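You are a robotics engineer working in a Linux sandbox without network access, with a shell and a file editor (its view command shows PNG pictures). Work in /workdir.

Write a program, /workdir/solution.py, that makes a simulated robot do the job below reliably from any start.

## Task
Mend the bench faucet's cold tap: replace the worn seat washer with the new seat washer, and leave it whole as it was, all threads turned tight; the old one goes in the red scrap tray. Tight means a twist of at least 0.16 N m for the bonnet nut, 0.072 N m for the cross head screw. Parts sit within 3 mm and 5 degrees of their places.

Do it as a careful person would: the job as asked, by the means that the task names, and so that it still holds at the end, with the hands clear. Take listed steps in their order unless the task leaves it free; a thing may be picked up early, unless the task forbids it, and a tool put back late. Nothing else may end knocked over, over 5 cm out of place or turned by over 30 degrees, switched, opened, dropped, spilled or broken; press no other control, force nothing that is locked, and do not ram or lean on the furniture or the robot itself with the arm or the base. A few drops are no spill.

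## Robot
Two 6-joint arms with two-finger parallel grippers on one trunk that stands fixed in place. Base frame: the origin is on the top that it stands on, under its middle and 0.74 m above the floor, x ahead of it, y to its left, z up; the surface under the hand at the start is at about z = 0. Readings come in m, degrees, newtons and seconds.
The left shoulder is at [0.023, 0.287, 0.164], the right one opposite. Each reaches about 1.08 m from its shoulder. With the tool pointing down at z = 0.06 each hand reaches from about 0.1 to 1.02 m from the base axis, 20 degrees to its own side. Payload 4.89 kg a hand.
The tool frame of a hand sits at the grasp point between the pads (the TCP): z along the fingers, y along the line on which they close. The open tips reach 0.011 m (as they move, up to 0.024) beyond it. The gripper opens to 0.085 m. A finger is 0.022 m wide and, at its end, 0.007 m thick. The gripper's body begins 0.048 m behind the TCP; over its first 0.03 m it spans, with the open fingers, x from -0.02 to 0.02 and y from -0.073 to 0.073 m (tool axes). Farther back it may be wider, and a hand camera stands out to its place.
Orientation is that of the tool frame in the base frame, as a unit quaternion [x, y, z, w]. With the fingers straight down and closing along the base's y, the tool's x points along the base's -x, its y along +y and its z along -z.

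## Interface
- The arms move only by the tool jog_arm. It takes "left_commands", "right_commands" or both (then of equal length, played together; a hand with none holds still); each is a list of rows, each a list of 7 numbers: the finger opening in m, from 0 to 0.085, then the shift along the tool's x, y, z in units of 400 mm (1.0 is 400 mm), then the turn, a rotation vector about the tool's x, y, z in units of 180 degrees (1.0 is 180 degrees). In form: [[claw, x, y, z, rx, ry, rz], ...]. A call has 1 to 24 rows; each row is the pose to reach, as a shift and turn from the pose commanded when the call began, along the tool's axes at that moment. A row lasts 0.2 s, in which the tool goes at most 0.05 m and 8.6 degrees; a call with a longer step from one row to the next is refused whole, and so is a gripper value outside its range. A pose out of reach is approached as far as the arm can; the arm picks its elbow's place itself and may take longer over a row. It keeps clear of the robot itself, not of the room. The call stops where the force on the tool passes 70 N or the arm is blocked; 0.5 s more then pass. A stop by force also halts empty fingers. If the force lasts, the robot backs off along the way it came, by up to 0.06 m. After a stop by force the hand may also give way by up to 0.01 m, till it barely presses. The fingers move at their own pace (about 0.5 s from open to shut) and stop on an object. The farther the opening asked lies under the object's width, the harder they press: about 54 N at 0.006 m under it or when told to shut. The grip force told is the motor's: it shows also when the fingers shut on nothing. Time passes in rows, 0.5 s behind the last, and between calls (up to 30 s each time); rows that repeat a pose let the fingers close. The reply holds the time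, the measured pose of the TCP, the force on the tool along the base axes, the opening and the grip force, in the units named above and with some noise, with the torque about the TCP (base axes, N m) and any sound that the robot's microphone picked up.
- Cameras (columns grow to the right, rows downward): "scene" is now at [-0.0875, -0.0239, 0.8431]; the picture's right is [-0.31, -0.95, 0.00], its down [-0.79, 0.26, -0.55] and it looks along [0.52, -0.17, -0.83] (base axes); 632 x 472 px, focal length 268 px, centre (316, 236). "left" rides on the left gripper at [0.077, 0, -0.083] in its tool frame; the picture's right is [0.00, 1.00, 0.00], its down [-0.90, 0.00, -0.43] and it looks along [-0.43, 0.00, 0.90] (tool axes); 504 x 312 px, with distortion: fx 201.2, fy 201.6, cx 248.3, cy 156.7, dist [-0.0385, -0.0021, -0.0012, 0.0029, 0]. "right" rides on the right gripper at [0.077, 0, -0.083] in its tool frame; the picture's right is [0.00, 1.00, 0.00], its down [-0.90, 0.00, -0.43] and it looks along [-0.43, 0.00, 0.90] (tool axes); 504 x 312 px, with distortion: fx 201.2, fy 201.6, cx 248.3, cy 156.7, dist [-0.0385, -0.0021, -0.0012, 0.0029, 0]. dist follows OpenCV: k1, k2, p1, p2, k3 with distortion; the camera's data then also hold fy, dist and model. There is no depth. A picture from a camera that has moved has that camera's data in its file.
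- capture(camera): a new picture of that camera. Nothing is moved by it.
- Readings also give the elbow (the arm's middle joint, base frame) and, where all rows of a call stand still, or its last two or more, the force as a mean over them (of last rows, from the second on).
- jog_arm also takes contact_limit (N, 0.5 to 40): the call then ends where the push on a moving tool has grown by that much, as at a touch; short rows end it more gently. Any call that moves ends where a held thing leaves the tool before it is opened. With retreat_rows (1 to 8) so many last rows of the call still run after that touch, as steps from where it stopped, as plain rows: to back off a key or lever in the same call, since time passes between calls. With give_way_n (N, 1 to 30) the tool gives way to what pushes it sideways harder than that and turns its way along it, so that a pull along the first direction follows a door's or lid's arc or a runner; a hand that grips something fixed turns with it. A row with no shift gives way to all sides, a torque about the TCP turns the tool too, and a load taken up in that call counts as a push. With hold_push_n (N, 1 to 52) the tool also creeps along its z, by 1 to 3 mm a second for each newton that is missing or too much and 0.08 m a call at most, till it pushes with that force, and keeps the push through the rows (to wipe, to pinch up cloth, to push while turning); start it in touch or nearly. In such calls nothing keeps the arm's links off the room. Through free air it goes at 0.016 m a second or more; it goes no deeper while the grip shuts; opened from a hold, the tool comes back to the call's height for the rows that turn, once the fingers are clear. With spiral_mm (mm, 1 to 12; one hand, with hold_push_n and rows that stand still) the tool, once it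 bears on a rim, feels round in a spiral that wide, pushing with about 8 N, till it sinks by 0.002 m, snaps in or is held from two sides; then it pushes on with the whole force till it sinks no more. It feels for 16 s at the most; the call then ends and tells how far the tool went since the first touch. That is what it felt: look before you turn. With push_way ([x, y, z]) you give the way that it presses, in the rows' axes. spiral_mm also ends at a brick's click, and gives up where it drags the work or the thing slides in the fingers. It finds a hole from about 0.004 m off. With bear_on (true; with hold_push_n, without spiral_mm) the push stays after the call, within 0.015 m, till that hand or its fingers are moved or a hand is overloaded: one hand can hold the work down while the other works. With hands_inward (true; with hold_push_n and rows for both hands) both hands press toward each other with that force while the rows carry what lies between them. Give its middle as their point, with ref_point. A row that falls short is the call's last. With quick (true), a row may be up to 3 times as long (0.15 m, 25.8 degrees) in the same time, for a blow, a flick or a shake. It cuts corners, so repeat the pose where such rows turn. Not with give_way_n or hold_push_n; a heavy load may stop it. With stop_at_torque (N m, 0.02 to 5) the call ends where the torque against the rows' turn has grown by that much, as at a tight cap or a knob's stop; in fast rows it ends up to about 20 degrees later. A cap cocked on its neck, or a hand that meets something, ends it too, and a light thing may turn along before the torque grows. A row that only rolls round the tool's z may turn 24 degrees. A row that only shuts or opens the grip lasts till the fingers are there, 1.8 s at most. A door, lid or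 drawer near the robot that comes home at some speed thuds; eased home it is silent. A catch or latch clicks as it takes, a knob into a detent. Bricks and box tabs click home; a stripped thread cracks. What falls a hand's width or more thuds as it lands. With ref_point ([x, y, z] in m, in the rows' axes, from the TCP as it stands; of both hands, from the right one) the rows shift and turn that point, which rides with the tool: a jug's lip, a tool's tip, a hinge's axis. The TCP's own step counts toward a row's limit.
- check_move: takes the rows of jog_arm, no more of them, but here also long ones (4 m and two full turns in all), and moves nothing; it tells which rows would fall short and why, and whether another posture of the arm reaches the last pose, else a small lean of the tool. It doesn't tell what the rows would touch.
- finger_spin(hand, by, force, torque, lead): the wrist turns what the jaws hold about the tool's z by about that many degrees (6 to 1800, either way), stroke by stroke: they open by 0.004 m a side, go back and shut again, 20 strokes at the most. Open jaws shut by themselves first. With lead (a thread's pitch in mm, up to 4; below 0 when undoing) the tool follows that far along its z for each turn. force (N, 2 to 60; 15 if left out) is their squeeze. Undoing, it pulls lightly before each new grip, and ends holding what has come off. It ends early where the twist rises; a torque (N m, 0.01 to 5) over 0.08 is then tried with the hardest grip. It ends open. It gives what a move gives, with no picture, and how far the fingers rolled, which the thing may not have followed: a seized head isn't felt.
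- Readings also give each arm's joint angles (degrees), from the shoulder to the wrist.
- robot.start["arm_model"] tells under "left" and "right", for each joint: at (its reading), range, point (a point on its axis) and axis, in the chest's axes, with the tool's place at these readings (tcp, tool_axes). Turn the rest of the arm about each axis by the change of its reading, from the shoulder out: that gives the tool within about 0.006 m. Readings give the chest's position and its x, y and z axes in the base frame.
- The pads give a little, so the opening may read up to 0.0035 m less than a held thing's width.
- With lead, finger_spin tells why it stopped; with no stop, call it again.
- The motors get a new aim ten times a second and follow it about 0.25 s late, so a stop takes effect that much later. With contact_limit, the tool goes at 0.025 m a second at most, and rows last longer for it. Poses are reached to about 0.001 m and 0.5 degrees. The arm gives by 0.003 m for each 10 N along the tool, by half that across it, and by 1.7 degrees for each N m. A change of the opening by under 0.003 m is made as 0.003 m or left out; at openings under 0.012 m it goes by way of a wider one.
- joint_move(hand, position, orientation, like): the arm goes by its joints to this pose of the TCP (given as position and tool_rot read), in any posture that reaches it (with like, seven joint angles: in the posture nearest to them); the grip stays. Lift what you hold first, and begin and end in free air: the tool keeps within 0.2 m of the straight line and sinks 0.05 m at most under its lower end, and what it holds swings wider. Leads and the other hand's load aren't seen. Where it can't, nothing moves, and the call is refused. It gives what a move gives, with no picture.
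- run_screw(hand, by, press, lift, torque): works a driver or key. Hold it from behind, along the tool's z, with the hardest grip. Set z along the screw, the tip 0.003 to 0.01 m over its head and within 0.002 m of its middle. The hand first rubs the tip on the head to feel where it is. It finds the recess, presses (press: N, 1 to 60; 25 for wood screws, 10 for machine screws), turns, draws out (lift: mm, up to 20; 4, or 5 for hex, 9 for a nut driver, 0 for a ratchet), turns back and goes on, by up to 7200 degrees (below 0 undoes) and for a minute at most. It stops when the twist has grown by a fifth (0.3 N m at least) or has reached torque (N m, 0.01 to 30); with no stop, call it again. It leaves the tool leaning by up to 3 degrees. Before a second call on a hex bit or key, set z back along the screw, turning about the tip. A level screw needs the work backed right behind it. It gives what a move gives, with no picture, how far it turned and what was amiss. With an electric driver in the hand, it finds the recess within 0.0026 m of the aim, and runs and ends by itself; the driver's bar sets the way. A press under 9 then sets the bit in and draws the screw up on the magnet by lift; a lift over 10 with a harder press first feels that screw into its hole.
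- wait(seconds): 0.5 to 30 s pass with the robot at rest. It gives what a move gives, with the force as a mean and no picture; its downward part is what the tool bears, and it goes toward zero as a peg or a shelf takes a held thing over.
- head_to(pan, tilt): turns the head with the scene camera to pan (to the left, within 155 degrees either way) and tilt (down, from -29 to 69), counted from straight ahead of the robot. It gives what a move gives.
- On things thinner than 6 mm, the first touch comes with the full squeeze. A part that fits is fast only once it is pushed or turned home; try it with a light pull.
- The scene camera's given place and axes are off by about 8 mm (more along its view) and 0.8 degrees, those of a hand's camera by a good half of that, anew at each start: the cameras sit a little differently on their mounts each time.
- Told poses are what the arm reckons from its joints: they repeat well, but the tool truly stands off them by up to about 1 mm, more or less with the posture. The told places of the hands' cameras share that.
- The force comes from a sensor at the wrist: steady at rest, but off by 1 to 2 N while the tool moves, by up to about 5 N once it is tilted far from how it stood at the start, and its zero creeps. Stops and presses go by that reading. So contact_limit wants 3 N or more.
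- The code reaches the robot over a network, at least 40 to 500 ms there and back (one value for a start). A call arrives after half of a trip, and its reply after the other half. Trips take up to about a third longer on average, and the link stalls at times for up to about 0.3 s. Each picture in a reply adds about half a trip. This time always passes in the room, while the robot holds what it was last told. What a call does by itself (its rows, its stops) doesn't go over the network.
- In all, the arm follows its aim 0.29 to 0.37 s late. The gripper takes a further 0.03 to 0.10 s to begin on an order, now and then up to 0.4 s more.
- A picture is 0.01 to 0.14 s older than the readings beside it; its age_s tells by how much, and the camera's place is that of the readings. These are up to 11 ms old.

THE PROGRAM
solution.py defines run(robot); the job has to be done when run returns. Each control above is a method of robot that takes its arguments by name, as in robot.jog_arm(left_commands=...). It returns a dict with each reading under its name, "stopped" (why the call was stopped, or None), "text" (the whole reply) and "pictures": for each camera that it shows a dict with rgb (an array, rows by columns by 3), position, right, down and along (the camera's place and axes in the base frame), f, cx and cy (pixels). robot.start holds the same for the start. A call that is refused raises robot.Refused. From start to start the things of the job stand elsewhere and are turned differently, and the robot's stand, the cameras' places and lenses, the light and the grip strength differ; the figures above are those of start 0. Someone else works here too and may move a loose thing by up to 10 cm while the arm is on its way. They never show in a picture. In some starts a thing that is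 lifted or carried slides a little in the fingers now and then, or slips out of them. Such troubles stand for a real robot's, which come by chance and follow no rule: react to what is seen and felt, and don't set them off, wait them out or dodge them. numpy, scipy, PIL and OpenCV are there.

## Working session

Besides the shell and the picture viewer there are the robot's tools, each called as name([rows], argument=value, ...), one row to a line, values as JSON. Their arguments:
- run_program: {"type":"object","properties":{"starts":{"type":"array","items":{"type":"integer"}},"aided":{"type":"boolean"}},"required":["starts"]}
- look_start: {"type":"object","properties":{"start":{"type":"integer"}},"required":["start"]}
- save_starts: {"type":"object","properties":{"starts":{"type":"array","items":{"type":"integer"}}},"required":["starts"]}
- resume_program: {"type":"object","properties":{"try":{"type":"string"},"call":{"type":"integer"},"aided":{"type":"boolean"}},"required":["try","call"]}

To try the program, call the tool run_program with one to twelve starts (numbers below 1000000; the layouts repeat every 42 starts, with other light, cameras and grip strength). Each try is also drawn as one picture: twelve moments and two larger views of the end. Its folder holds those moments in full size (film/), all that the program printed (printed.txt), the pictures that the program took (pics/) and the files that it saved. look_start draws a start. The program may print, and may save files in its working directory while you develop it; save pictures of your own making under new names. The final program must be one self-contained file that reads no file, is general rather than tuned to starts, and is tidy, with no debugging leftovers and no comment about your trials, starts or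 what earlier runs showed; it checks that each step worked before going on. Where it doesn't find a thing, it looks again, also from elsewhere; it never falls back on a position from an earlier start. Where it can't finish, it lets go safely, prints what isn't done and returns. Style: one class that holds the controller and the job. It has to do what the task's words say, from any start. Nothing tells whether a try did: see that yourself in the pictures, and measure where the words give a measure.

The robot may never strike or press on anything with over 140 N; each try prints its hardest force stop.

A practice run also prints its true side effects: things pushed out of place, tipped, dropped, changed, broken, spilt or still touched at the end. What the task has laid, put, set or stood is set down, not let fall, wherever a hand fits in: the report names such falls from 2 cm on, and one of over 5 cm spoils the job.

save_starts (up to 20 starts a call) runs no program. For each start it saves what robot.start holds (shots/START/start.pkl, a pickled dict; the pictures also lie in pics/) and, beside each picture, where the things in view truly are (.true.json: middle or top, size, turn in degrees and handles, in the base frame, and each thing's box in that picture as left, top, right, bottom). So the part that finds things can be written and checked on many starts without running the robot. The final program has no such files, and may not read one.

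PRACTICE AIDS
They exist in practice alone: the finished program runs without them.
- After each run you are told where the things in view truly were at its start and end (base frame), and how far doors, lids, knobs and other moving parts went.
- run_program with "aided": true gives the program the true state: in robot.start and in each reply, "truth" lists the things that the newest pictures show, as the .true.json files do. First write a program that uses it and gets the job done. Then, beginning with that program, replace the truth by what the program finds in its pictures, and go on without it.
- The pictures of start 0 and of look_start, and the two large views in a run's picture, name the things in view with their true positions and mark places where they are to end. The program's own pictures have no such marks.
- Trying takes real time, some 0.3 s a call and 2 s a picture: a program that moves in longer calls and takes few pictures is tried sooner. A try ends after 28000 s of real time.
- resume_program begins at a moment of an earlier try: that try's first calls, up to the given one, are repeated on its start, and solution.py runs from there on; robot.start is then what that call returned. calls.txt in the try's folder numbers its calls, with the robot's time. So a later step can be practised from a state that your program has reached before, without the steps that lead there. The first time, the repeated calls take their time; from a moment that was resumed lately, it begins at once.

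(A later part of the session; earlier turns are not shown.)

resume_program(try="061_start94", call=510, aided=true)

```text
start 94: the program ran to its end; ended at 956 s after 97 calls; force stops 0; side effects: none; picture: runs/067_start94/film.png
truly, at the start (base frame, m): bench faucet middle [0.238, 0.141, 0.077], turned -54.0 degrees; new seat washer middle [0.205, 0.394, 0.015], turned 97.0 degrees; fluted cold handle middle [0.291, 0.117, 0.116], turned -54.0 degrees; blue button cap middle [0.291, 0.117, 0.144], turned -54.0 degrees; scrap top [0.306, -0.132, 0.004], turned -63.0 degrees; short cross screwdriver middle [0.368, 0.48, 0.086], turned -74.0 degrees; faucet leaflet middle [0.623, 0.133, 0.133], turned -88.0 degrees; faucet parts board middle [0.303, 0.482, 0.03], turned -74.0 degrees; red scrap tray middle [0.306, -0.132, 0.011], turned -63.0 degrees
truly, at the end (base frame, m): bench faucet middle [0.238, 0.141, 0.077], turned -54.0 degrees; fluted cold handle middle [0.292, 0.117, 0.116], turned -47.0 degrees; blue button cap middle [0.191, 0.01, 0.007], turned -54.0 degrees; cross head screw middle [0.291, 0.117, 0.138], turned 173.0 degrees; scrap top [0.306, -0.132, 0.004], turned -63.0 degrees; red scrap tray middle [0.306, -0.132, 0.011], turned -63.0 degrees; faucet leaflet middle [0.623, 0.133, 0.133], turned -88.0 degrees; short cross screwdriver middle [0.368, 0.479, 0.086], turned -74.0 degrees; faucet parts board middle [0.303, 0.482, 0.03], turned -74.0 degrees
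above [0.2906 0.1165 0.1819] 0.0392 [('handle', [0.291, 0.117, 0.166], 2, -48.0), (' screw', [0.29, 0.117, 0.183], 2, 150.0)]
down [0.2907 0.1165 0.1317] 0.0392 [('handle', [0.291, 0.117, 0.116], 1, -48.0), (' screw', [0.293, 0.116, 0.14], 37, 152.0)]
pressed [0.2907 0.1169 0.1753] 0.0176 [('handle', [0.291, 0.117, 0.116], 0, -48.0), (' screw', [0.294, 0.115, 0.14], 38, 150.0)]
fingers [0.4098 0.1801 0.0746] 0.0123 [('handle', [0.411, 0.18, 0.024], 0, -47.0), (' screw', [0.411, 0.18, 0.042], 0, 172.0)]
fingers [0.4098 0.1801 0.0746] 0.0344 [('handle', [0.411, 0.18, 0.024], 0, -47.0), (' screw', [0.411, 0.18, 0.042], 0, 172.0)]
fingers [0.4097 0.1801 0.0744] 0.0123 [('handle', [0.411, 0.18, 0.024], 0, -47.0), (' screw', [0.411, 0.18, 0.042], 0, 172.0)]
fingers [0.4097 0.1801 0.0744] 0.0344 [('handle', [0.411, 0.18, 0.024], 0, -47.0), (' screw', [0.411, 0.18, 0.042], 0, 172.0)]
fingers [0.4097 0.1801 0.0742] 0.0123 [('handle', [0.411, 0.18, 0.024], 0, -47.0), (' screw', [0.411, 0.18, 0.042], 0, 172.0)]
fingers [0.4098 0.1801 0.0743] 0.0344 [('handle', [0.411, 0.18, 0.024], 0, -47.0), (' screw', [0.411, 0.18, 0.042], 0, 172.0)]
end [0.2907 0.1171 0.1816] 0.0 [('handle', [0.292, 0.117, 0.116], 0, -47.0), (' screw', [0.291, 0.117, 0.138], 0, 173.0)]
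```

```bash
cd /workdir && cat hook_slip.py; for s in 8 13 18 20; do echo "=== $s"; cat runs/059_start$s/printed.txt | cut -c1-300 | tail -8; grep -n "~moved\|~find_change\|^==" runs/059_start$s/x_log.txt | tail -14 | cut -c1-210; done
```

```text
rng = np.random.default_rng(SEED + int(1e4 * abs(robot.start["left_position"][0] + robot.start["right_position"][1])))
pool = [CAP, NUT, CARTRIDGE, CAP, NUT, CARTRIDGE, NEW_WASHER, WORN_WASHER, HANDLE]
targets = {pool[k] for k in rng.choice(len(pool), 2, replace=False)}
plain_jog = job.jog
def slip_jog(rows, **o):
    rows = np.array(rows, float); part = job.held
    if part in targets and np.abs(rows[-1, 1:3]).max() * 0.4 > 0.05 and rng.random() < (0.6 if part is not WORN_WASHER else 1):
        targets.remove(part)
        k = int(rng.integers(len(rows) - 1)); rows = rows[:k + 2]; rows[k:, 0] = job.reading("finger_gap") + 0.005
        job.readings = spy.jog_arm(**{job.hand + "_commands": rows.tolist()}, **o); job.resync()
        job.held = None; job.gap[job.hand] = rows[-1, 0]
        spy.say("   practice drop", spy.n, part.name, job.pose[:3].round(3), "from tap %.3f" % distance(job.pose, job.tap))
        raise Dropped(part)
    return plain_jog(rows, **o)
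job.jog = slip_jog
=== 8
   practice drop 101 blue cap [ 0.42  -0.23   0.214] from tap 0.150
Stopped: the left arm has no clear way. Not done: fit the cap; clear the hand.
   !! 924 left hand out of reach, approached as far as the arm can: row 8 (row 8: joint 3 at its end (1 is at the shoulder); short by 0.004 m and 0.0 degrees)
364:== call 372 t 705 done: take out the worn washer 
369:   ~moved 377 cross head screw [0.416, -0.08, 0.133] -> [0.32, -0.199, 0.042] yaw -76.0 132.0 tilt 0
375:== call 381 t 721 done: put the worn washer in the scrap tray 
403:== call 407 t 767 done: fit the new washer 
432:== call 434 t 814 done: fit the cartridge 
499:== call 495 t 932 done: fit and tighten the bonnet nut worker left tap-true [ 0.3 -0.3]
512:   ~moved 506 cross head screw [0.32, -0.199, 0.042] -> [0.32, -0.199, 0.072] yaw 132.0 132.0 tilt 0
514:   ~moved 508 cross head screw [0.32, -0.199, 0.072] -> [0.32, -0.199, 0.227] yaw 132.0 132.0 tilt 0
516:   ~moved 509 cross head screw [0.32, -0.199, 0.227] -> [0.417, -0.079, 0.226] yaw 132.0 132.0 tilt 0
518:   ~moved 510 cross head screw [0.417, -0.079, 0.226] -> [0.417, -0.079, 0.185] yaw 132.0 132.0 tilt 0
520:   ~moved 511 cross head screw [0.417, -0.079, 0.185] -> [0.416, -0.08, 0.138] yaw 132.0 132.0 tilt 0
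530:== call 519 t 976 done: fit the handle 
541:== call 528 t 990 done: see the screw into the handle 
650:== call 638 t 1230 done: tighten the screw tip [  3.7  -0.1 107.5]
=== 13
   practice drop 109 blue cap [ 0.15  -0.161  0.214] from tap 0.142
   practice drop 326 bonnet nut [ 0.45  -0.35   0.218] from tap 0.218
   !! 989 stopped in row 14 (right hand): the force on the tool passed its limit at 75 N (the readings are from after the stop); the commanded pose is now the measured one
Stopped: the right arm was stopped: stopped in row 14 (right hand): the force on the tool passed its limit at 75 N (the readings are from after the stop); the commanded pose is now the measured one. Not done: fit the cap; clear the hand.
439:== call 445 t 861 done: put the worn washer in the scrap tray 
466:== call 471 t 909 done: fit the new washer 
471:   ~moved 476 new seat washer [0.412, -0.249, 0.006] -> [0.282, -0.212, 0.096] yaw 90.0 -129.0 tilt 0
496:== call 498 t 957 done: fit the cartridge 
505:   ~moved 506 bonnet nut [0.449, -0.351, 0.013] -> [0.426, -0.269, 0.013] yaw -99.0 -99.0 tilt 180
730:== call 736 t 1392 done: fit and tighten the bonnet nut worker right tap-true [ 0.1 -0.1]
746:   ~moved 750 cross head screw [0.381, -0.32, 0.042] -> [0.38, -0.32, 0.072] yaw 102.0 102.0 tilt 0
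748:   ~moved 752 cross head screw [0.38, -0.32, 0.072] -> [0.381, -0.321, 0.227] yaw 102.0 102.0 tilt 0
750:   ~moved 753 cross head screw [0.381, -0.321, 0.227] -> [0.283, -0.213, 0.227] yaw 102.0 102.0 tilt 0
752:   ~moved 754 cross head screw [0.283, -0.213, 0.227] -> [0.283, -0.212, 0.185] yaw 102.0 102.0 tilt 0
754:   ~moved 755 cross head screw [0.283, -0.212, 0.185] -> [0.282, -0.212, 0.138] yaw 102.0 101.0 tilt 0
764:== call 763 t 1440 done: fit the handle 
773:== call 770 t 1451 done: see the screw into the handle 
892:== call 890 t 1708 done: tighten the screw tip [  3.4  -0.  107.6]
=== 18
   practice drop 104 blue cap [ 0.16  -0.16   0.214] from tap 0.147
   practice drop 391 worn washer [ 0.312 -0.346  0.213] from tap 0.110
Stopped: the worn washer is not to be seen. Not done: pick up the worn washer, which has slipped out; put the worn washer in the scrap tray; fit the new washer; fit the cartridge; fit and tighten the bonnet nut; fit the handle; see the screw into the handle; tighten the screw; fit the cap; clear the
9:== call 7 t 13 done: survey the bench worker right tap-true [-3.6  0.7]
68:== call 70 t 125 done: lay the new washer ready 
88:== call 90 t 165 done: find the cold tap's axis worker right tap-true [0.1 0.4]
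103:   ~moved 104 blue button cap [0.283, -0.24, 0.192] -> [0.114, -0.105, 0.007] yaw -124.0 -127.0 tilt 0
105:== call 104 t 188 done: take off the cap 
130:   ~find_change blue cap [ 0.1106 -0.1036  0.    ] angle 0 n=0 err 3.7 true [0.114, -0.105, 0.007] tilt 0 yaw -127.0
173:== call 177 t 297 done: pick up the blue cap, which has slipped out 
297:== call 302 t 557 done: undo the screw and take off the handle tip [  0.4   0.7 112.1]
341:== call 348 t 662 done: take off the bonnet nut worker right tap-true [nan nan]
367:== call 375 t 714 done: pull the cartridge 
381:== call 388 t 741 done: take out the worn washer 
389:   ~moved 396 bonnet nut [0.283, -0.24, 0.099] -> [0.151, -0.08, 0.013] yaw -124.0 -5.0 tilt 0
390:   ~moved 396 cross head screw [0.283, -0.24, 0.133] -> [0.45, -0.241, 0.042] yaw -124.0 125.0 tilt 0
=== 20
   practice drop 635 blue cap [ 0.403 -0.181  0.214] from tap 0.000
Stopped: the blue cap is not to be seen. Not done: pick up the blue cap, which has slipped out; fit the cap; clear the hand.
342:== call 354 t 630 done: put the worn washer in the scrap tray 
353:   ~moved 364 fluted cold handle [0.404, -0.181, 0.116] -> [0.201, -0.15, 0.024] yaw -86.0 -84.0 tilt 0
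354:   ~moved 364 blue button cap [0.404, -0.181, 0.144] -> [0.431, -0.341, 0.007] yaw -86.0 -86.0 tilt 0
372:== call 380 t 670 done: fit the new washer 
401:== call 407 t 712 done: fit the cartridge 
470:== call 470 t 817 done: fit and tighten the bonnet nut worker right tap-true [ 0.3 -0. ]
483:   ~moved 481 cross head screw [0.2, -0.15, 0.042] -> [0.2, -0.15, 0.071] yaw 12.0 12.0 tilt 0
485:   ~moved 483 cross head screw [0.2, -0.15, 0.071] -> [0.2, -0.15, 0.226] yaw 12.0 12.0 tilt 0
487:   ~moved 484 cross head screw [0.2, -0.15, 0.226] -> [0.404, -0.183, 0.227] yaw 12.0 12.0 tilt 0
489:   ~moved 485 cross head screw [0.404, -0.183, 0.227] -> [0.403, -0.182, 0.184] yaw 12.0 12.0 tilt 0
492:   ~moved 487 cross head screw [0.404, -0.182, 0.184] -> [0.403, -0.181, 0.138] yaw 12.0 12.0 tilt 0
502:== call 495 t 855 done: fit the handle 
512:== call 503 t 866 done: see the screw into the handle 
630:== call 621 t 1105 done: tighten the screw tip [  4.8   0.  108.1]
```

```bash
cd /workdir && echo == 8; grep -n "" runs/059_start8/x_log.txt | sed -n '651,2000p' | grep -v "check:" | cut -c1-190 | awk 'NR<25 || /~|!!/' | head -70; tail -12 runs/059_start8/x_log.txt | cut -c1-250
```

```text
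== 8
651:640 1231.9 l   375.7   261.9  209.6   25.3   0.2 F   0.6  -0.3  -2.1 Tz -0.04 g 85.2  0N move<travel<pick_up<refit  
652:641 1235.6 l   419.4  -231.0  210.4   49.9  -0.2 F  -0.3  -0.6  -1.0 Tz -0.01 g 85.2  0N move<travel<pick_up<refit  
653:642 1237.5 l   420.1  -230.8   89.3   49.9  -0.1 F   0.0  -0.5  -0.8 Tz  0.00 g 85.2  0N move<travel<pick_up<refit  
654:643 capture snap<pick_up<refit
655:   ~find_part blue cap [ 0.4197 -0.2288  0.    ] angle 45 n=0 err 1.2 true [0.42, -0.23, 0.007] tilt 180 yaw 11.0
656:644 1240.1 l   420.0  -230.9   89.4   49.9  -0.1 F   0.0  -0.7  -0.7 Tz -0.01 g 37.2  0N set_fingers<open_for<pick_up<refit  
657:645 1241.5 l   420.1  -230.9   80.1   49.9  -0.1 F   0.0   0.0  -1.1 Tz -0.01 g 37.2  0N move<settle<pick_up<refit  
658:646 1242.8 l   420.2  -230.4   79.0   49.9  -0.1 F   0.0  -0.6  -1.2 Tz  0.00 g 37.2  0N move<settle<pick_up<refit  
659:647 1246.5 l   420.2  -230.4   29.0   49.9  -0.1 F   0.4   0.2  -1.3 Tz -0.01 g 37.2  0N feel<pick_up<refit  
660:648 1247.8 l   420.2  -230.4   29.0   49.9  -0.1 F   0.3   0.1  -0.8 Tz  0.00 g 37.2  0N move<settle<pick_up<refit  
661:649 1249.8 l   420.3  -230.2   29.0   49.5   0.3 F   0.0   0.0  -1.0 Tz -0.02 g 21.6 41N set_fingers<close_on<pick_up<refit  
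662:650 1251.3 l   420.3  -230.1   59.4   49.5   0.3 F  -0.4  -0.4  -2.0 Tz -0.02 g 21.6 40N move<rise<pick_up<refit  
663:   ~held 650 blue button cap [-0.   0.3 22.4] tilt 180 
664:652 1253.5 l   420.8  -230.6  214.2   49.5   0.3 F   0.7  -0.1  -1.7 Tz -0.02 g 21.6 41N move<travel<lower_onto_tap<put_on_tap<refit  
665:653 1257.8 l   416.5   -79.8  214.4  -76.4   0.1 F   0.0  -0.1  -1.3 Tz -0.01 g 21.6 41N move<travel<lower_onto_tap<put_on_tap<refit  
666:654 1259.2 l   416.1   -79.9  180.1  -76.4   0.1 F  -0.1  -0.1  -1.3 Tz  0.01 g 21.6 40N move<settle<touch_down<lower_onto_tap<put_on_tap<refit  
667:655 1260.9 l   416.3   -80.4  169.7  -76.4   0.1 F  -0.2  -0.2   0.0 Tz  0.00 g 21.6 41N feel<touch_down<lower_onto_tap<put_on_tap<refit  STOP
668:656 1262.9 l   416.4   -80.5  169.7  -76.4   0.0 F  -3.6   3.1  19.1 Tz -0.01 g 21.6 41N bear<lower_onto_tap<put_on_tap<refit  
669:657 1264.7 l   416.4   -80.6  169.7  -76.4   0.0 F  -0.9   0.6   1.5 Tz  0.00 g 21.6 41N bear<lower_onto_tap<put_on_tap<refit  
670:658 1266.0 l   416.4   -80.4  174.5  -76.4   0.1 F  -0.6  -0.2  -1.4 Tz -0.02 g 21.6 41N move<lower_onto_tap<put_on_tap<refit  
671:659 1267.4 l   421.2   -79.1  180.4  -76.4   0.1 F  -0.6  -0.4  -1.6 Tz -0.02 g 21.6 41N move<settle<touch_down<lower_onto_tap<put_on_tap<refit  
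672:660 1269.2 l   421.2   -79.3  169.4  -76.4   0.1 F   0.3  -0.3   0.0 Tz -0.01 g 21.6 41N feel<touch_down<lower_onto_tap<put_on_tap<refit  STOP
673:661 1270.5 l   421.0   -79.2  175.5  -76.4   0.1 F  -0.3  -0.6  -1.7 Tz -0.03 g 21.6 41N move<lower_onto_tap<put_on_tap<refit  
674:662 1271.8 l   416.0   -79.9  179.7  -76.4  -0.3 F   0.1  -0.3  -1.7 Tz -0.02 g 21.6 41N move<settle<touch_down<lower_onto_tap<put_on_tap<refit  
801:   ~held 792 blue button cap [-4.7  0.3 23.9] tilt 180 
805:   ~held 797 blue button cap [-4.9 -0.2 23. ] tilt 100 (SLID)
933:   !! 924 left hand out of reach, approached as far as the arm can: row 8 (row 8: joint 3 at its end (1 is at the shoulder); short by 0.004 m and 0.0 degrees)
914 check: short reaches<route<plan_grip<grip_loose<take_loose<pick_up<take_a | left hand would fall short: row 3 (row 3: joint 3 at its end (1 is at the shoulder); short by 0.006 m and 0.0 degrees; another posture of the arm reaches the last pose)
915 check: short reaches<route<plan_grip<grip_loose<take_loose<pick_up<take_a | left hand would fall short: row 3 (row 3: joint 3 at its end (1 is at the shoulder); short by 0.006 m and 0.0 degrees; another posture of the arm reaches the last pose)
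916 check: short reaches<route<plan_grip<grip_loose<take_loose<pick_up<take_a | left hand would fall short: row 3 (row 3: joint 3 at its end (1 is at the shoulder); short by 0.006 m and 0.0 degrees; another posture of the arm reaches the last pose)
917 check: short reaches<route<plan_grip<grip_loose<take_loose<pick_up<take_a | left hand would fall short: row 3 (row 3: joint 3 at its end (1 is at the shoulder); short by 0.006 m and 0.0 degrees; another posture of the arm reaches the last pose)
918 check: short reaches<route<plan_grip<grip_loose<take_loose<pick_up<take_a | left hand would fall short: row 3 (row 3: joint 3 at its end (1 is at the shoulder); short by 0.006 m and 0.0 degrees; another posture of the arm reaches the last pose)
919 check: short reaches<route<plan_grip<grip_loose<take_loose<pick_up<take_a | left hand would fall short: row 3 (row 3: joint 3 at its end (1 is at the shoulder); short by 0.006 m and 0.0 degrees; another posture of the arm reaches the last pose)
920 check: short reaches<route<travel<hand_over<use<plan_grip<grip_loose<take | left hand would fall short: row 3 (row 3: joint 3 at its end (1 is at the shoulder); short by 0.006 m and 0.0 degrees; another posture of the arm reaches the last pose)
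921 check: short reaches<route<travel<hand_over<use<plan_grip<grip_loose<take | left hand would fall short: row 3 (row 3: joint 3 at its end (1 is at the shoulder); short by 0.006 m and 0.0 degrees; another posture of the arm reaches the last pose)
922 check: short reaches<route<travel<hand_over<use<plan_grip<grip_loose<take | left hand would fall short: row 3 (row 3: joint 3 at its end (1 is at the shoulder); short by 0.006 m and 0.0 degrees; another posture of the arm reaches the last pose)
923 1533.2 l   293.9  -164.2   76.2  -46.5  65.6 F  -0.7  -2.1   2.4 Tz -0.29 g 48.8  0N set_fingers<let_go_safely  
924 1535.7 l   310.8  -181.9   87.2  -46.5  65.4 F  -1.2  -1.0   2.0 Tz -0.24 g 48.8  0N feel<let_go_safely  
   !! 924 left hand out of reach, approached as far as the arm can: row 8 (row 8: joint 3 at its end (1 is at the shoulder); short by 0.004 m and 0.0 degrees)
```

```bash
cd /workdir && for s in 18 20; do echo == $s; tail -42 runs/059_start$s/x_log.txt | cut -c1-170 | grep -v "capture" | tail -16;  done; ls runs/059_start18 runs/059_start20
```

```text
== 18
552  981.5 r   279.8  -239.6  229.9  145.9   0.1 F  -0.3   0.0   0.0 Tz -0.01 g 85.3  0N roll<turn_to<travel<look_round<find_change<search_part<grip_  
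553  982.8 r   279.8  -239.6  229.9  145.9   0.1 F   0.0  -0.2   0.1 Tz -0.01 g 85.3  0N move<travel<look_round<find_change<search_part<grip_loose<ta  
557  989.5 r   460.0     0.5  399.9    0.0  11.9 F   0.0  -0.9  -0.5 Tz -0.03 g 85.3  0N move<travel<look_out<search<search_part<grip_loose<take_loos  
   ~find_part worn washer None true [0.291, -0.284, 0.019] tilt 90 yaw -156.0
561  992.9 r   299.9   -49.7  399.8    0.0  11.9 F   0.5  -0.7  -0.8 Tz -0.01 g 85.3  0N move<travel<look_out<search<search_part<grip_loose<take_loos  
   ~find_part worn washer None true [0.291, -0.284, 0.019] tilt 90 yaw -156.0
565  996.9 r   340.0  -249.7  399.4    0.0  11.9 F   0.4  -0.2  -0.6 Tz  0.00 g 85.3  0N move<travel<look_out<search<search_part<grip_loose<take_loos  
   ~find_part worn washer None true [0.291, -0.284, 0.019] tilt 90 yaw -156.0
569  999.9 r   400.7  -199.6  400.4    0.1  11.9 F  -0.5  -1.2  -0.7 Tz -0.03 g 85.3  0N move<travel<look_out<search<search_part<grip_loose<take_loos  
   ~find_part worn washer None true [0.291, -0.284, 0.019] tilt 90 yaw -156.0
573 1004.3 r   360.2   150.0  400.4    0.0  11.9 F   0.7  -1.5  -0.7 Tz -0.04 g 85.3  0N move<travel<look_out<search<search_part<grip_loose<take_loos  
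   ~find_part worn washer None true [0.291, -0.284, 0.019] tilt 90 yaw -156.0
577 1009.0 r   279.5  -250.0  399.5   -0.1  12.1 F   0.5   0.1  -0.7 Tz  0.01 g 85.3  0N move<travel<look_out<search<search_part<grip_loose<take_loos  
   ~find_part worn washer None true [0.291, -0.284, 0.019] tilt 90 yaw -156.0
579 1011.6 r   279.7  -249.8  399.6   -0.1  12.1 F   0.1  -0.3  -0.7 Tz -0.01 g 85.3  0N set_fingers<let_go_safely  
580 1013.0 r   279.7  -249.8  399.6   -0.1  12.1 F   0.4  -0.5  -0.8 Tz  0.00 g 85.3  0N feel<let_go_safely  
== 20
658 1155.5 r   399.5  -184.1  230.0   94.2   0.1 F   0.1  -0.4   0.9 Tz  0.00 g 85.3  0N roll<turn_to<travel<look_round<find_change<search_part<retri  
659 1156.6 r   399.5  -184.1  230.0   94.2   0.1 F  -0.3  -0.3   1.2 Tz  0.00 g 85.3  0N move<travel<look_round<find_change<search_part<retrieve  
663 1160.9 r   299.5   -49.5  399.8    0.1  12.0 F   1.1  -0.2  -0.6 Tz  0.00 g 85.3  0N move<travel<look_out<search<search_part<retrieve  
   ~find_part blue cap None true [0.431, -0.341, 0.007] tilt 0 yaw -86.0
667 1163.5 r   339.4  -249.9  399.3    0.2  12.2 F   0.7   0.6  -0.3 Tz  0.03 g 85.3  0N move<travel<look_out<search<search_part<retrieve  
   ~find_part blue cap None true [0.431, -0.341, 0.007] tilt 0 yaw -86.0
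671 1165.3 r   400.2  -200.3  399.8   -0.4  11.9 F   0.1  -0.4   0.5 Tz  0.01 g 85.3  0N move<travel<look_out<search<search_part<retrieve  
   ~find_part blue cap None true [0.431, -0.341, 0.007] tilt 0 yaw -86.0
675 1168.5 r   360.1   150.1  400.1   -0.3  11.9 F   0.2  -0.6   0.4 Tz -0.02 g 85.3  0N move<travel<look_out<search<search_part<retrieve  
   ~find_part blue cap None true [0.431, -0.341, 0.007] tilt 0 yaw -86.0
679 1172.1 r   280.3  -249.5  399.7    0.1  12.0 F   0.1   0.7  -0.4 Tz  0.04 g 85.3  0N move<travel<look_out<search<search_part<retrieve  
   ~find_part blue cap None true [0.431, -0.341, 0.007] tilt 0 yaw -86.0
683 1175.2 r   460.2    -0.1  399.8    0.1  12.0 F   0.2  -0.5   0.3 Tz  0.02 g 85.3  0N move<travel<look_out<search<search_part<retrieve  
   ~find_part blue cap None true [0.431, -0.341, 0.007] tilt 0 yaw -86.0
685 1177.0 r   460.1    -0.5  399.8    0.1  12.0 F   0.4  -0.6   0.4 Tz  0.01 g 85.3  0N set_fingers<let_go_safely  
686 1178.2 r   460.1    -0.5  399.8    0.1  12.0 F   0.4  -0.1   0.1 Tz  0.03 g 85.3  0N feel<let_go_safely  
runs/059_start18:
calls.txt
film
film.png
pics
printed.txt
solution.py
x_ck104.pkl
x_ck177.pkl
x_ck302.pkl
x_ck348.pkl
x_ck375.pkl
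x_ck388.pkl
x_ck7.pkl
x_ck70.pkl
x_ck90.pkl
x_log.txt

runs/059_start20:
calls.txt
film
film.png
pics
printed.txt
solution.py
x_ck111.pkl
x_ck129.pkl
x_ck256.pkl
x_ck304.pkl
x_ck331.pkl
x_ck345.pkl
x_ck354.pkl
x_ck380.pkl
x_ck407.pkl
x_ck470.pkl
x_ck495.pkl
x_ck503.pkl
x_ck621.pkl
x_ck7.pkl
x_ck92.pkl
x_log.txt
```

```bash
cd /workdir && ls runs/059_start20/film runs/061_start90/film runs/063_start90 runs/063_start90/pics | head -70; cat runs/063_start90/printed.txt | head
```

```text
runs/059_start20/film:
00_0s.png
01_35s.png
02_83s.png
03_124s.png
04_194s.png
05_273s.png
06_424s.png
07_580s.png
08_715s.png
09_839s.png
10_1038s.png
11_1178s.png

runs/061_start90/film:
00_0s.png
01_46s.png
02_95s.png
03_190s.png
04_295s.png
05_457s.png
06_634s.png
07_785s.png
08_969s.png
09_1327s.png
10_1633s.png
11_1917s.png

runs/063_start90:
calls.txt
film
film.png
pics
printed.txt
solution.py

runs/063_start90/pics:
453_left.json
453_left.png
454_scene.json
454_scene.png
455_left.json
455_left.png
457_left.json
457_left.png
459_left.json
459_left.png
461_left.json
461_left.png
463_left.json
463_left.png
new seat washer [0.336, 0.104, 0.018] -78.0 180
worn seat washer [0.319, -0.134, 0.01] -52.0 0
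```

View /workdir/runs/059_start20/film.png

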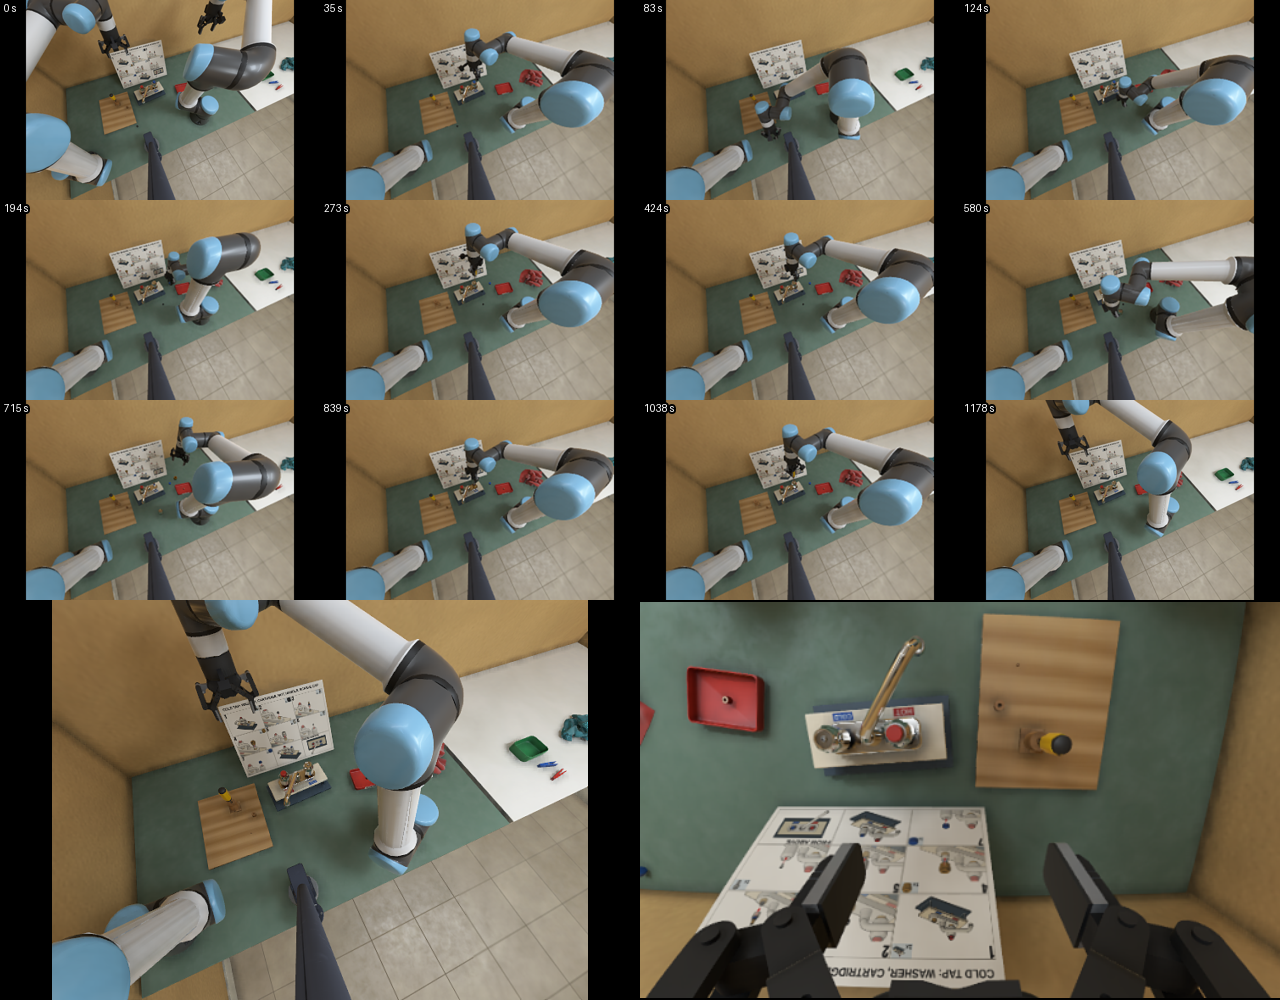

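```bash
cd /workdir && python -c "
from PIL import Image
import glob
fs=['runs/063_start90/pics/%s.png'%n for n in ('455_left','457_left','459_left','461_left','463_left','453_left')]
W=Image.new('RGB',(504*3,312*2))
for i,f in enumerate(fs): W.paste(Image.open(f),(504*(i%3),312*(i//3)))
W.save('v/a.png')"; sed -n 790,935p runs/059_start8/x_log.txt | grep -v "check:" | cut -c1-180 | head -60;  tail -70 runs/059_start13/x_log.txt | cut -c1-180 | grep -v "bear<\|capture" | tail -32
```

```text
780 1458.5 l   290.5  -129.9   54.3  -76.4   0.1 F  -0.1   0.6  -0.8 Tz -0.01 g 21.6 41N move<travel<set_down<park<take_afresh<put_on_tap<refit  
781 1462.6 l   290.5  -130.1   28.3  -76.4   0.1 F   0.3  -0.2  -0.4 Tz  0.00 g 21.6 41N feel<set_down<park<take_afresh<put_on_tap<refit  STOP
782 1464.5 l   290.4  -130.0   28.3  -76.4   0.1 F   0.0  -0.2  -1.1 Tz  0.00 g 36.8  0N set_fingers<open_for<set_down<park<take_afresh<put_on_tap<re  
783 1466.5 l   290.5  -130.2   78.1  -76.4   0.1 F  -0.6  -0.1  -1.6 Tz -0.03 g 36.8  0N move<set_down<park<take_afresh<put_on_tap<refit  
786 1469.0 l   290.0  -129.9  209.7  -76.4   0.3 F  -0.6   0.1  -2.1 Tz -0.03 g 36.8  0N move<travel<upend<take_afresh<put_on_tap<refit  
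787 1470.5 l   287.7  -119.9  209.1  -76.2 -15.0 F  -0.1   0.4  -2.2 Tz  0.00 g 36.8  0N move<travel<upend<take_afresh<put_on_tap<refit  
788 1472.5 l   287.7  -119.6   78.0  -76.2 -14.9 F  -0.4   0.4  -2.3 Tz  0.01 g 36.8  0N move<travel<upend<take_afresh<put_on_tap<refit  
789 1474.4 l   287.8  -119.5   77.9  -76.2 -14.9 F  -0.2   0.6  -1.9 Tz  0.00 g 51.6  0N set_fingers<open_for<upend<take_afresh<put_on_tap<refit  
790 1478.1 l   287.8  -119.8   28.1  -76.2 -14.9 F  -0.4   0.1  -1.8 Tz  0.01 g 51.6  0N feel<upend<take_afresh<put_on_tap<refit  
791 1480.0 l   287.8  -119.7   28.2  -76.2 -14.9 F  -0.4   0.2  -1.9 Tz  0.00 g 21.6 41N set_fingers<close_on<upend<take_afresh<put_on_tap<refit  
792 1482.0 l   287.1  -117.7   45.9  -76.2 -14.9 F  -0.3   0.9  -2.3 Tz -0.02 g 21.6 41N move<shift_loose<upend<take_afresh<put_on_tap<refit  
   ~held 792 blue button cap [-4.7  0.3 23.9] tilt 180 
795 1484.3 l   283.4  -104.7   94.0  -76.2 -14.9 F  -0.1  -0.1  -2.1 Tz -0.02 g 21.6 40N move<travel<set_down<shift_loose<upend<take_afresh<put_on_ta  
796 1486.1 l   284.3  -104.3  214.2  -76.2 -15.0 F  -0.7   0.1  -2.8 Tz  0.01 g 21.6 41N move<travel<set_down<shift_loose<upend<take_afresh<put_on_ta  
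797 1489.4 l   292.1  -161.4  213.2  -46.4  64.8 F  -0.1  -2.3   1.8 Tz -0.22 g 21.6 41N move<travel<set_down<shift_loose<upend<take_afresh<put_on_ta  
   ~held 797 blue button cap [-4.9 -0.2 23. ] tilt 100 (SLID)
798 1491.5 l   293.5  -163.8   46.4  -46.4  65.2 F   0.0  -1.9   2.3 Tz -0.19 g 21.6 41N move<travel<set_down<shift_loose<upend<take_afresh<put_on_ta  
799 1495.0 l   293.6  -163.8   26.0  -46.4  65.4 F  -0.6  -1.6   3.0 Tz -0.21 g 21.6 41N feel<set_down<shift_loose<upend<take_afresh<put_on_tap<refit  STOP
800 1496.9 l   293.6  -163.8   26.0  -46.4  65.4 F  -0.6  -1.8   2.3 Tz -0.25 g 36.8  0N set_fingers<open_for<set_down<shift_loose<upend<take_afresh<  
801 1498.8 l   293.8  -164.2   76.3  -46.5  65.6 F  -0.5  -2.5   2.2 Tz -0.30 g 36.8  0N move<set_down<shift_loose<upend<take_afresh<put_on_tap<refit  
923 1533.2 l   293.9  -164.2   76.2  -46.5  65.6 F  -0.7  -2.1   2.4 Tz -0.29 g 48.8  0N set_fingers<let_go_safely  
924 1535.7 l   310.8  -181.9   87.2  -46.5  65.4 F  -1.2  -1.0   2.0 Tz -0.24 g 48.8  0N feel<let_go_safely  
   !! 924 left hand out of reach, approached as far as the arm can: row 8 (row 8: joint 3 at its end (1 is at the shoulder); short by 0.004 m and 0.0 degrees)
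949 1809.0 r   277.8  -210.3  168.3   71.7   0.0 F   0.7  -1.2   0.6 Tz  0.00 g 21.6 30N feel<touch_down<lower_onto_tap<put_on_tap<refit  STOP
950 1810.4 r   277.6  -210.4  174.5   71.7   0.1 F  -0.6  -0.4  -1.4 Tz -0.02 g 21.6 30N move<lower_onto_tap<put_on_tap<refit  
951 1811.8 r   282.7  -211.6  179.5   71.2   0.1 F  -0.6  -1.2  -0.8 Tz -0.02 g 21.6 30N move<settle<touch_down<lower_onto_tap<put_on_tap<refit  
952 1813.7 r   282.6  -211.4  168.5   71.2   0.1 F   0.6  -0.7   0.8 Tz -0.01 g 21.6 30N feel<touch_down<lower_onto_tap<put_on_tap<refit  STOP
955 1818.8 r   282.7  -212.1  173.1   71.2   0.1 F   0.6  -1.3  -1.4 Tz -0.01 g 21.6 30N move<lower_onto_tap<put_on_tap<refit  
956 1820.2 r   283.1  -211.3  179.9   71.2  -0.5 F   0.2  -0.9  -1.3 Tz -0.01 g 21.6 30N move<settle<touch_down<lower_onto_tap<put_on_tap<refit  
957 1821.6 r   283.0  -211.3  179.8   71.2  -0.5 F   0.1  -1.0  -1.1 Tz -0.01 g 21.6 30N move<settle<touch_down<lower_onto_tap<put_on_tap<refit  
958 1823.0 r   282.7  -209.6  179.8   71.2   0.1 F   0.6  -0.5  -1.2 Tz  0.00 g 21.6 30N move<settle<touch_down<lower_onto_tap<put_on_tap<refit  
959 1824.9 r   282.4  -209.6  168.0   71.2   0.1 F   0.2  -0.5   0.7 Tz  0.00 g 21.6 31N feel<touch_down<lower_onto_tap<put_on_tap<refit  STOP
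962 1830.0 r   282.4  -210.2  173.0   71.2   0.1 F   0.4  -0.4  -1.1 Tz -0.01 g 21.6 31N move<lower_onto_tap<put_on_tap<refit  
963 1831.4 r   281.8  -210.4  180.3   71.6  -0.1 F   0.4  -0.7  -1.3 Tz -0.01 g 21.6 30N move<settle<touch_down<lower_onto_tap<put_on_tap<refit  
964 1833.3 r   282.1  -210.3  167.7   71.6  -0.1 F   0.2  -0.6   0.5 Tz  0.01 g 21.6 30N feel<touch_down<lower_onto_tap<put_on_tap<refit  STOP
967 1838.5 r   282.2  -210.3  172.6   71.6  -0.1 F   0.3   0.0  -1.5 Tz -0.01 g 21.6 31N move<lower_onto_tap<put_on_tap<refit  
968 1839.9 r   280.7  -210.7  179.7   71.6  -0.1 F   0.1  -0.6  -1.0 Tz -0.02 g 21.6 30N move<settle<touch_down<lower_onto_tap<put_on_tap<refit  
969 1841.8 r   280.7  -210.7  167.5   71.2  -0.0 F  -0.2  -0.8   0.3 Tz -0.01 g 21.6 31N feel<touch_down<lower_onto_tap<put_on_tap<refit  STOP
972 1847.0 r   280.8  -210.8  172.2   71.2  -0.0 F   0.1  -0.3  -0.3 Tz -0.01 g 21.6 30N move<lower_onto_tap<put_on_tap<refit  
973 1848.3 r   280.3  -211.8  180.2   71.2  -0.0 F   0.4  -0.4  -1.2 Tz -0.01 g 21.6 30N move<settle<touch_down<lower_onto_tap<put_on_tap<refit  
974 1850.3 r   280.2  -211.6  167.4   71.2  -0.0 F  -0.2  -0.9   0.2 Tz  0.00 g 21.6 30N feel<touch_down<lower_onto_tap<put_on_tap<refit  STOP
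977 1855.5 r   280.3  -211.8  172.0   71.2  -0.0 F   0.2  -0.3  -0.7 Tz -0.01 g 21.6 30N move<lower_onto_tap<put_on_tap<refit  
978 1856.8 r   279.7  -212.6  179.8   71.2  -0.0 F  -0.1  -0.7  -1.4 Tz -0.02 g 21.6 30N move<settle<touch_down<lower_onto_tap<put_on_tap<refit  
979 1858.8 r   280.0  -212.9  166.9   71.2  -0.0 F   0.4  -0.5   0.2 Tz  0.00 g 21.6 30N feel<touch_down<lower_onto_tap<put_on_tap<refit  STOP
   ~held 980 blue button cap [ 0.3  0.2 18.7] tilt 180 (SLID)
982 1864.6 r   280.1  -212.7  165.8   71.2  -0.0 F   0.3  -0.8   0.0 Tz  0.00 g 36.7  0N set_fingers<open_for<press_home<refit  
983 1866.2 r   281.7  -211.9  187.9   71.2  -0.0 F   0.0  -0.4  -1.2 Tz -0.01 g 36.7  0N move<press_home<refit  
984 1868.1 r   281.8  -211.9  187.8   71.2  -0.0 F   0.1  -0.4  -1.1 Tz -0.01 g  0.0 32N set_fingers<press_home<refit  
985 1869.5 r   281.8  -211.9  187.8   71.2  -0.0 F   0.0  -0.5  -1.0 Tz -0.02 g  0.0 31N move<settle<touch_down<press_home<refit  
986 1871.3 r   281.7  -212.2  178.2   71.2  -0.0 F   0.3  -1.0   0.2 Tz  0.01 g  0.0 31N feel<touch_down<press_home<refit  STOP
987 1874.7 r   282.2  -212.0  178.0   71.2   0.1 F -13.8  -6.1  56.2 Tz -0.02 g  0.0 29N press_home<refit  
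989 1880.9 r   282.7  -211.6  178.2   71.2  -0.1 F   1.1  -0.2   1.9 Tz  0.00 g  0.0 29N press_home<refit  STOP
   !! 989 stopped in row 14 (right hand): the force on the tool passed its limit at 75 N (the readings are from after the stop); the commanded pose is now the measured one
990 1882.9 r   282.4  -211.7  178.5   71.2  -0.1 F   0.3  -1.0   2.7 Tz  0.00 g 11.9  0N set_fingers<let_go_safely  
991 1885.7 r   282.3  -211.8  209.1   71.2  -0.1 F   0.0  -0.7  -1.0 Tz -0.01 g 11.9  0N feel<let_go_safely  
```

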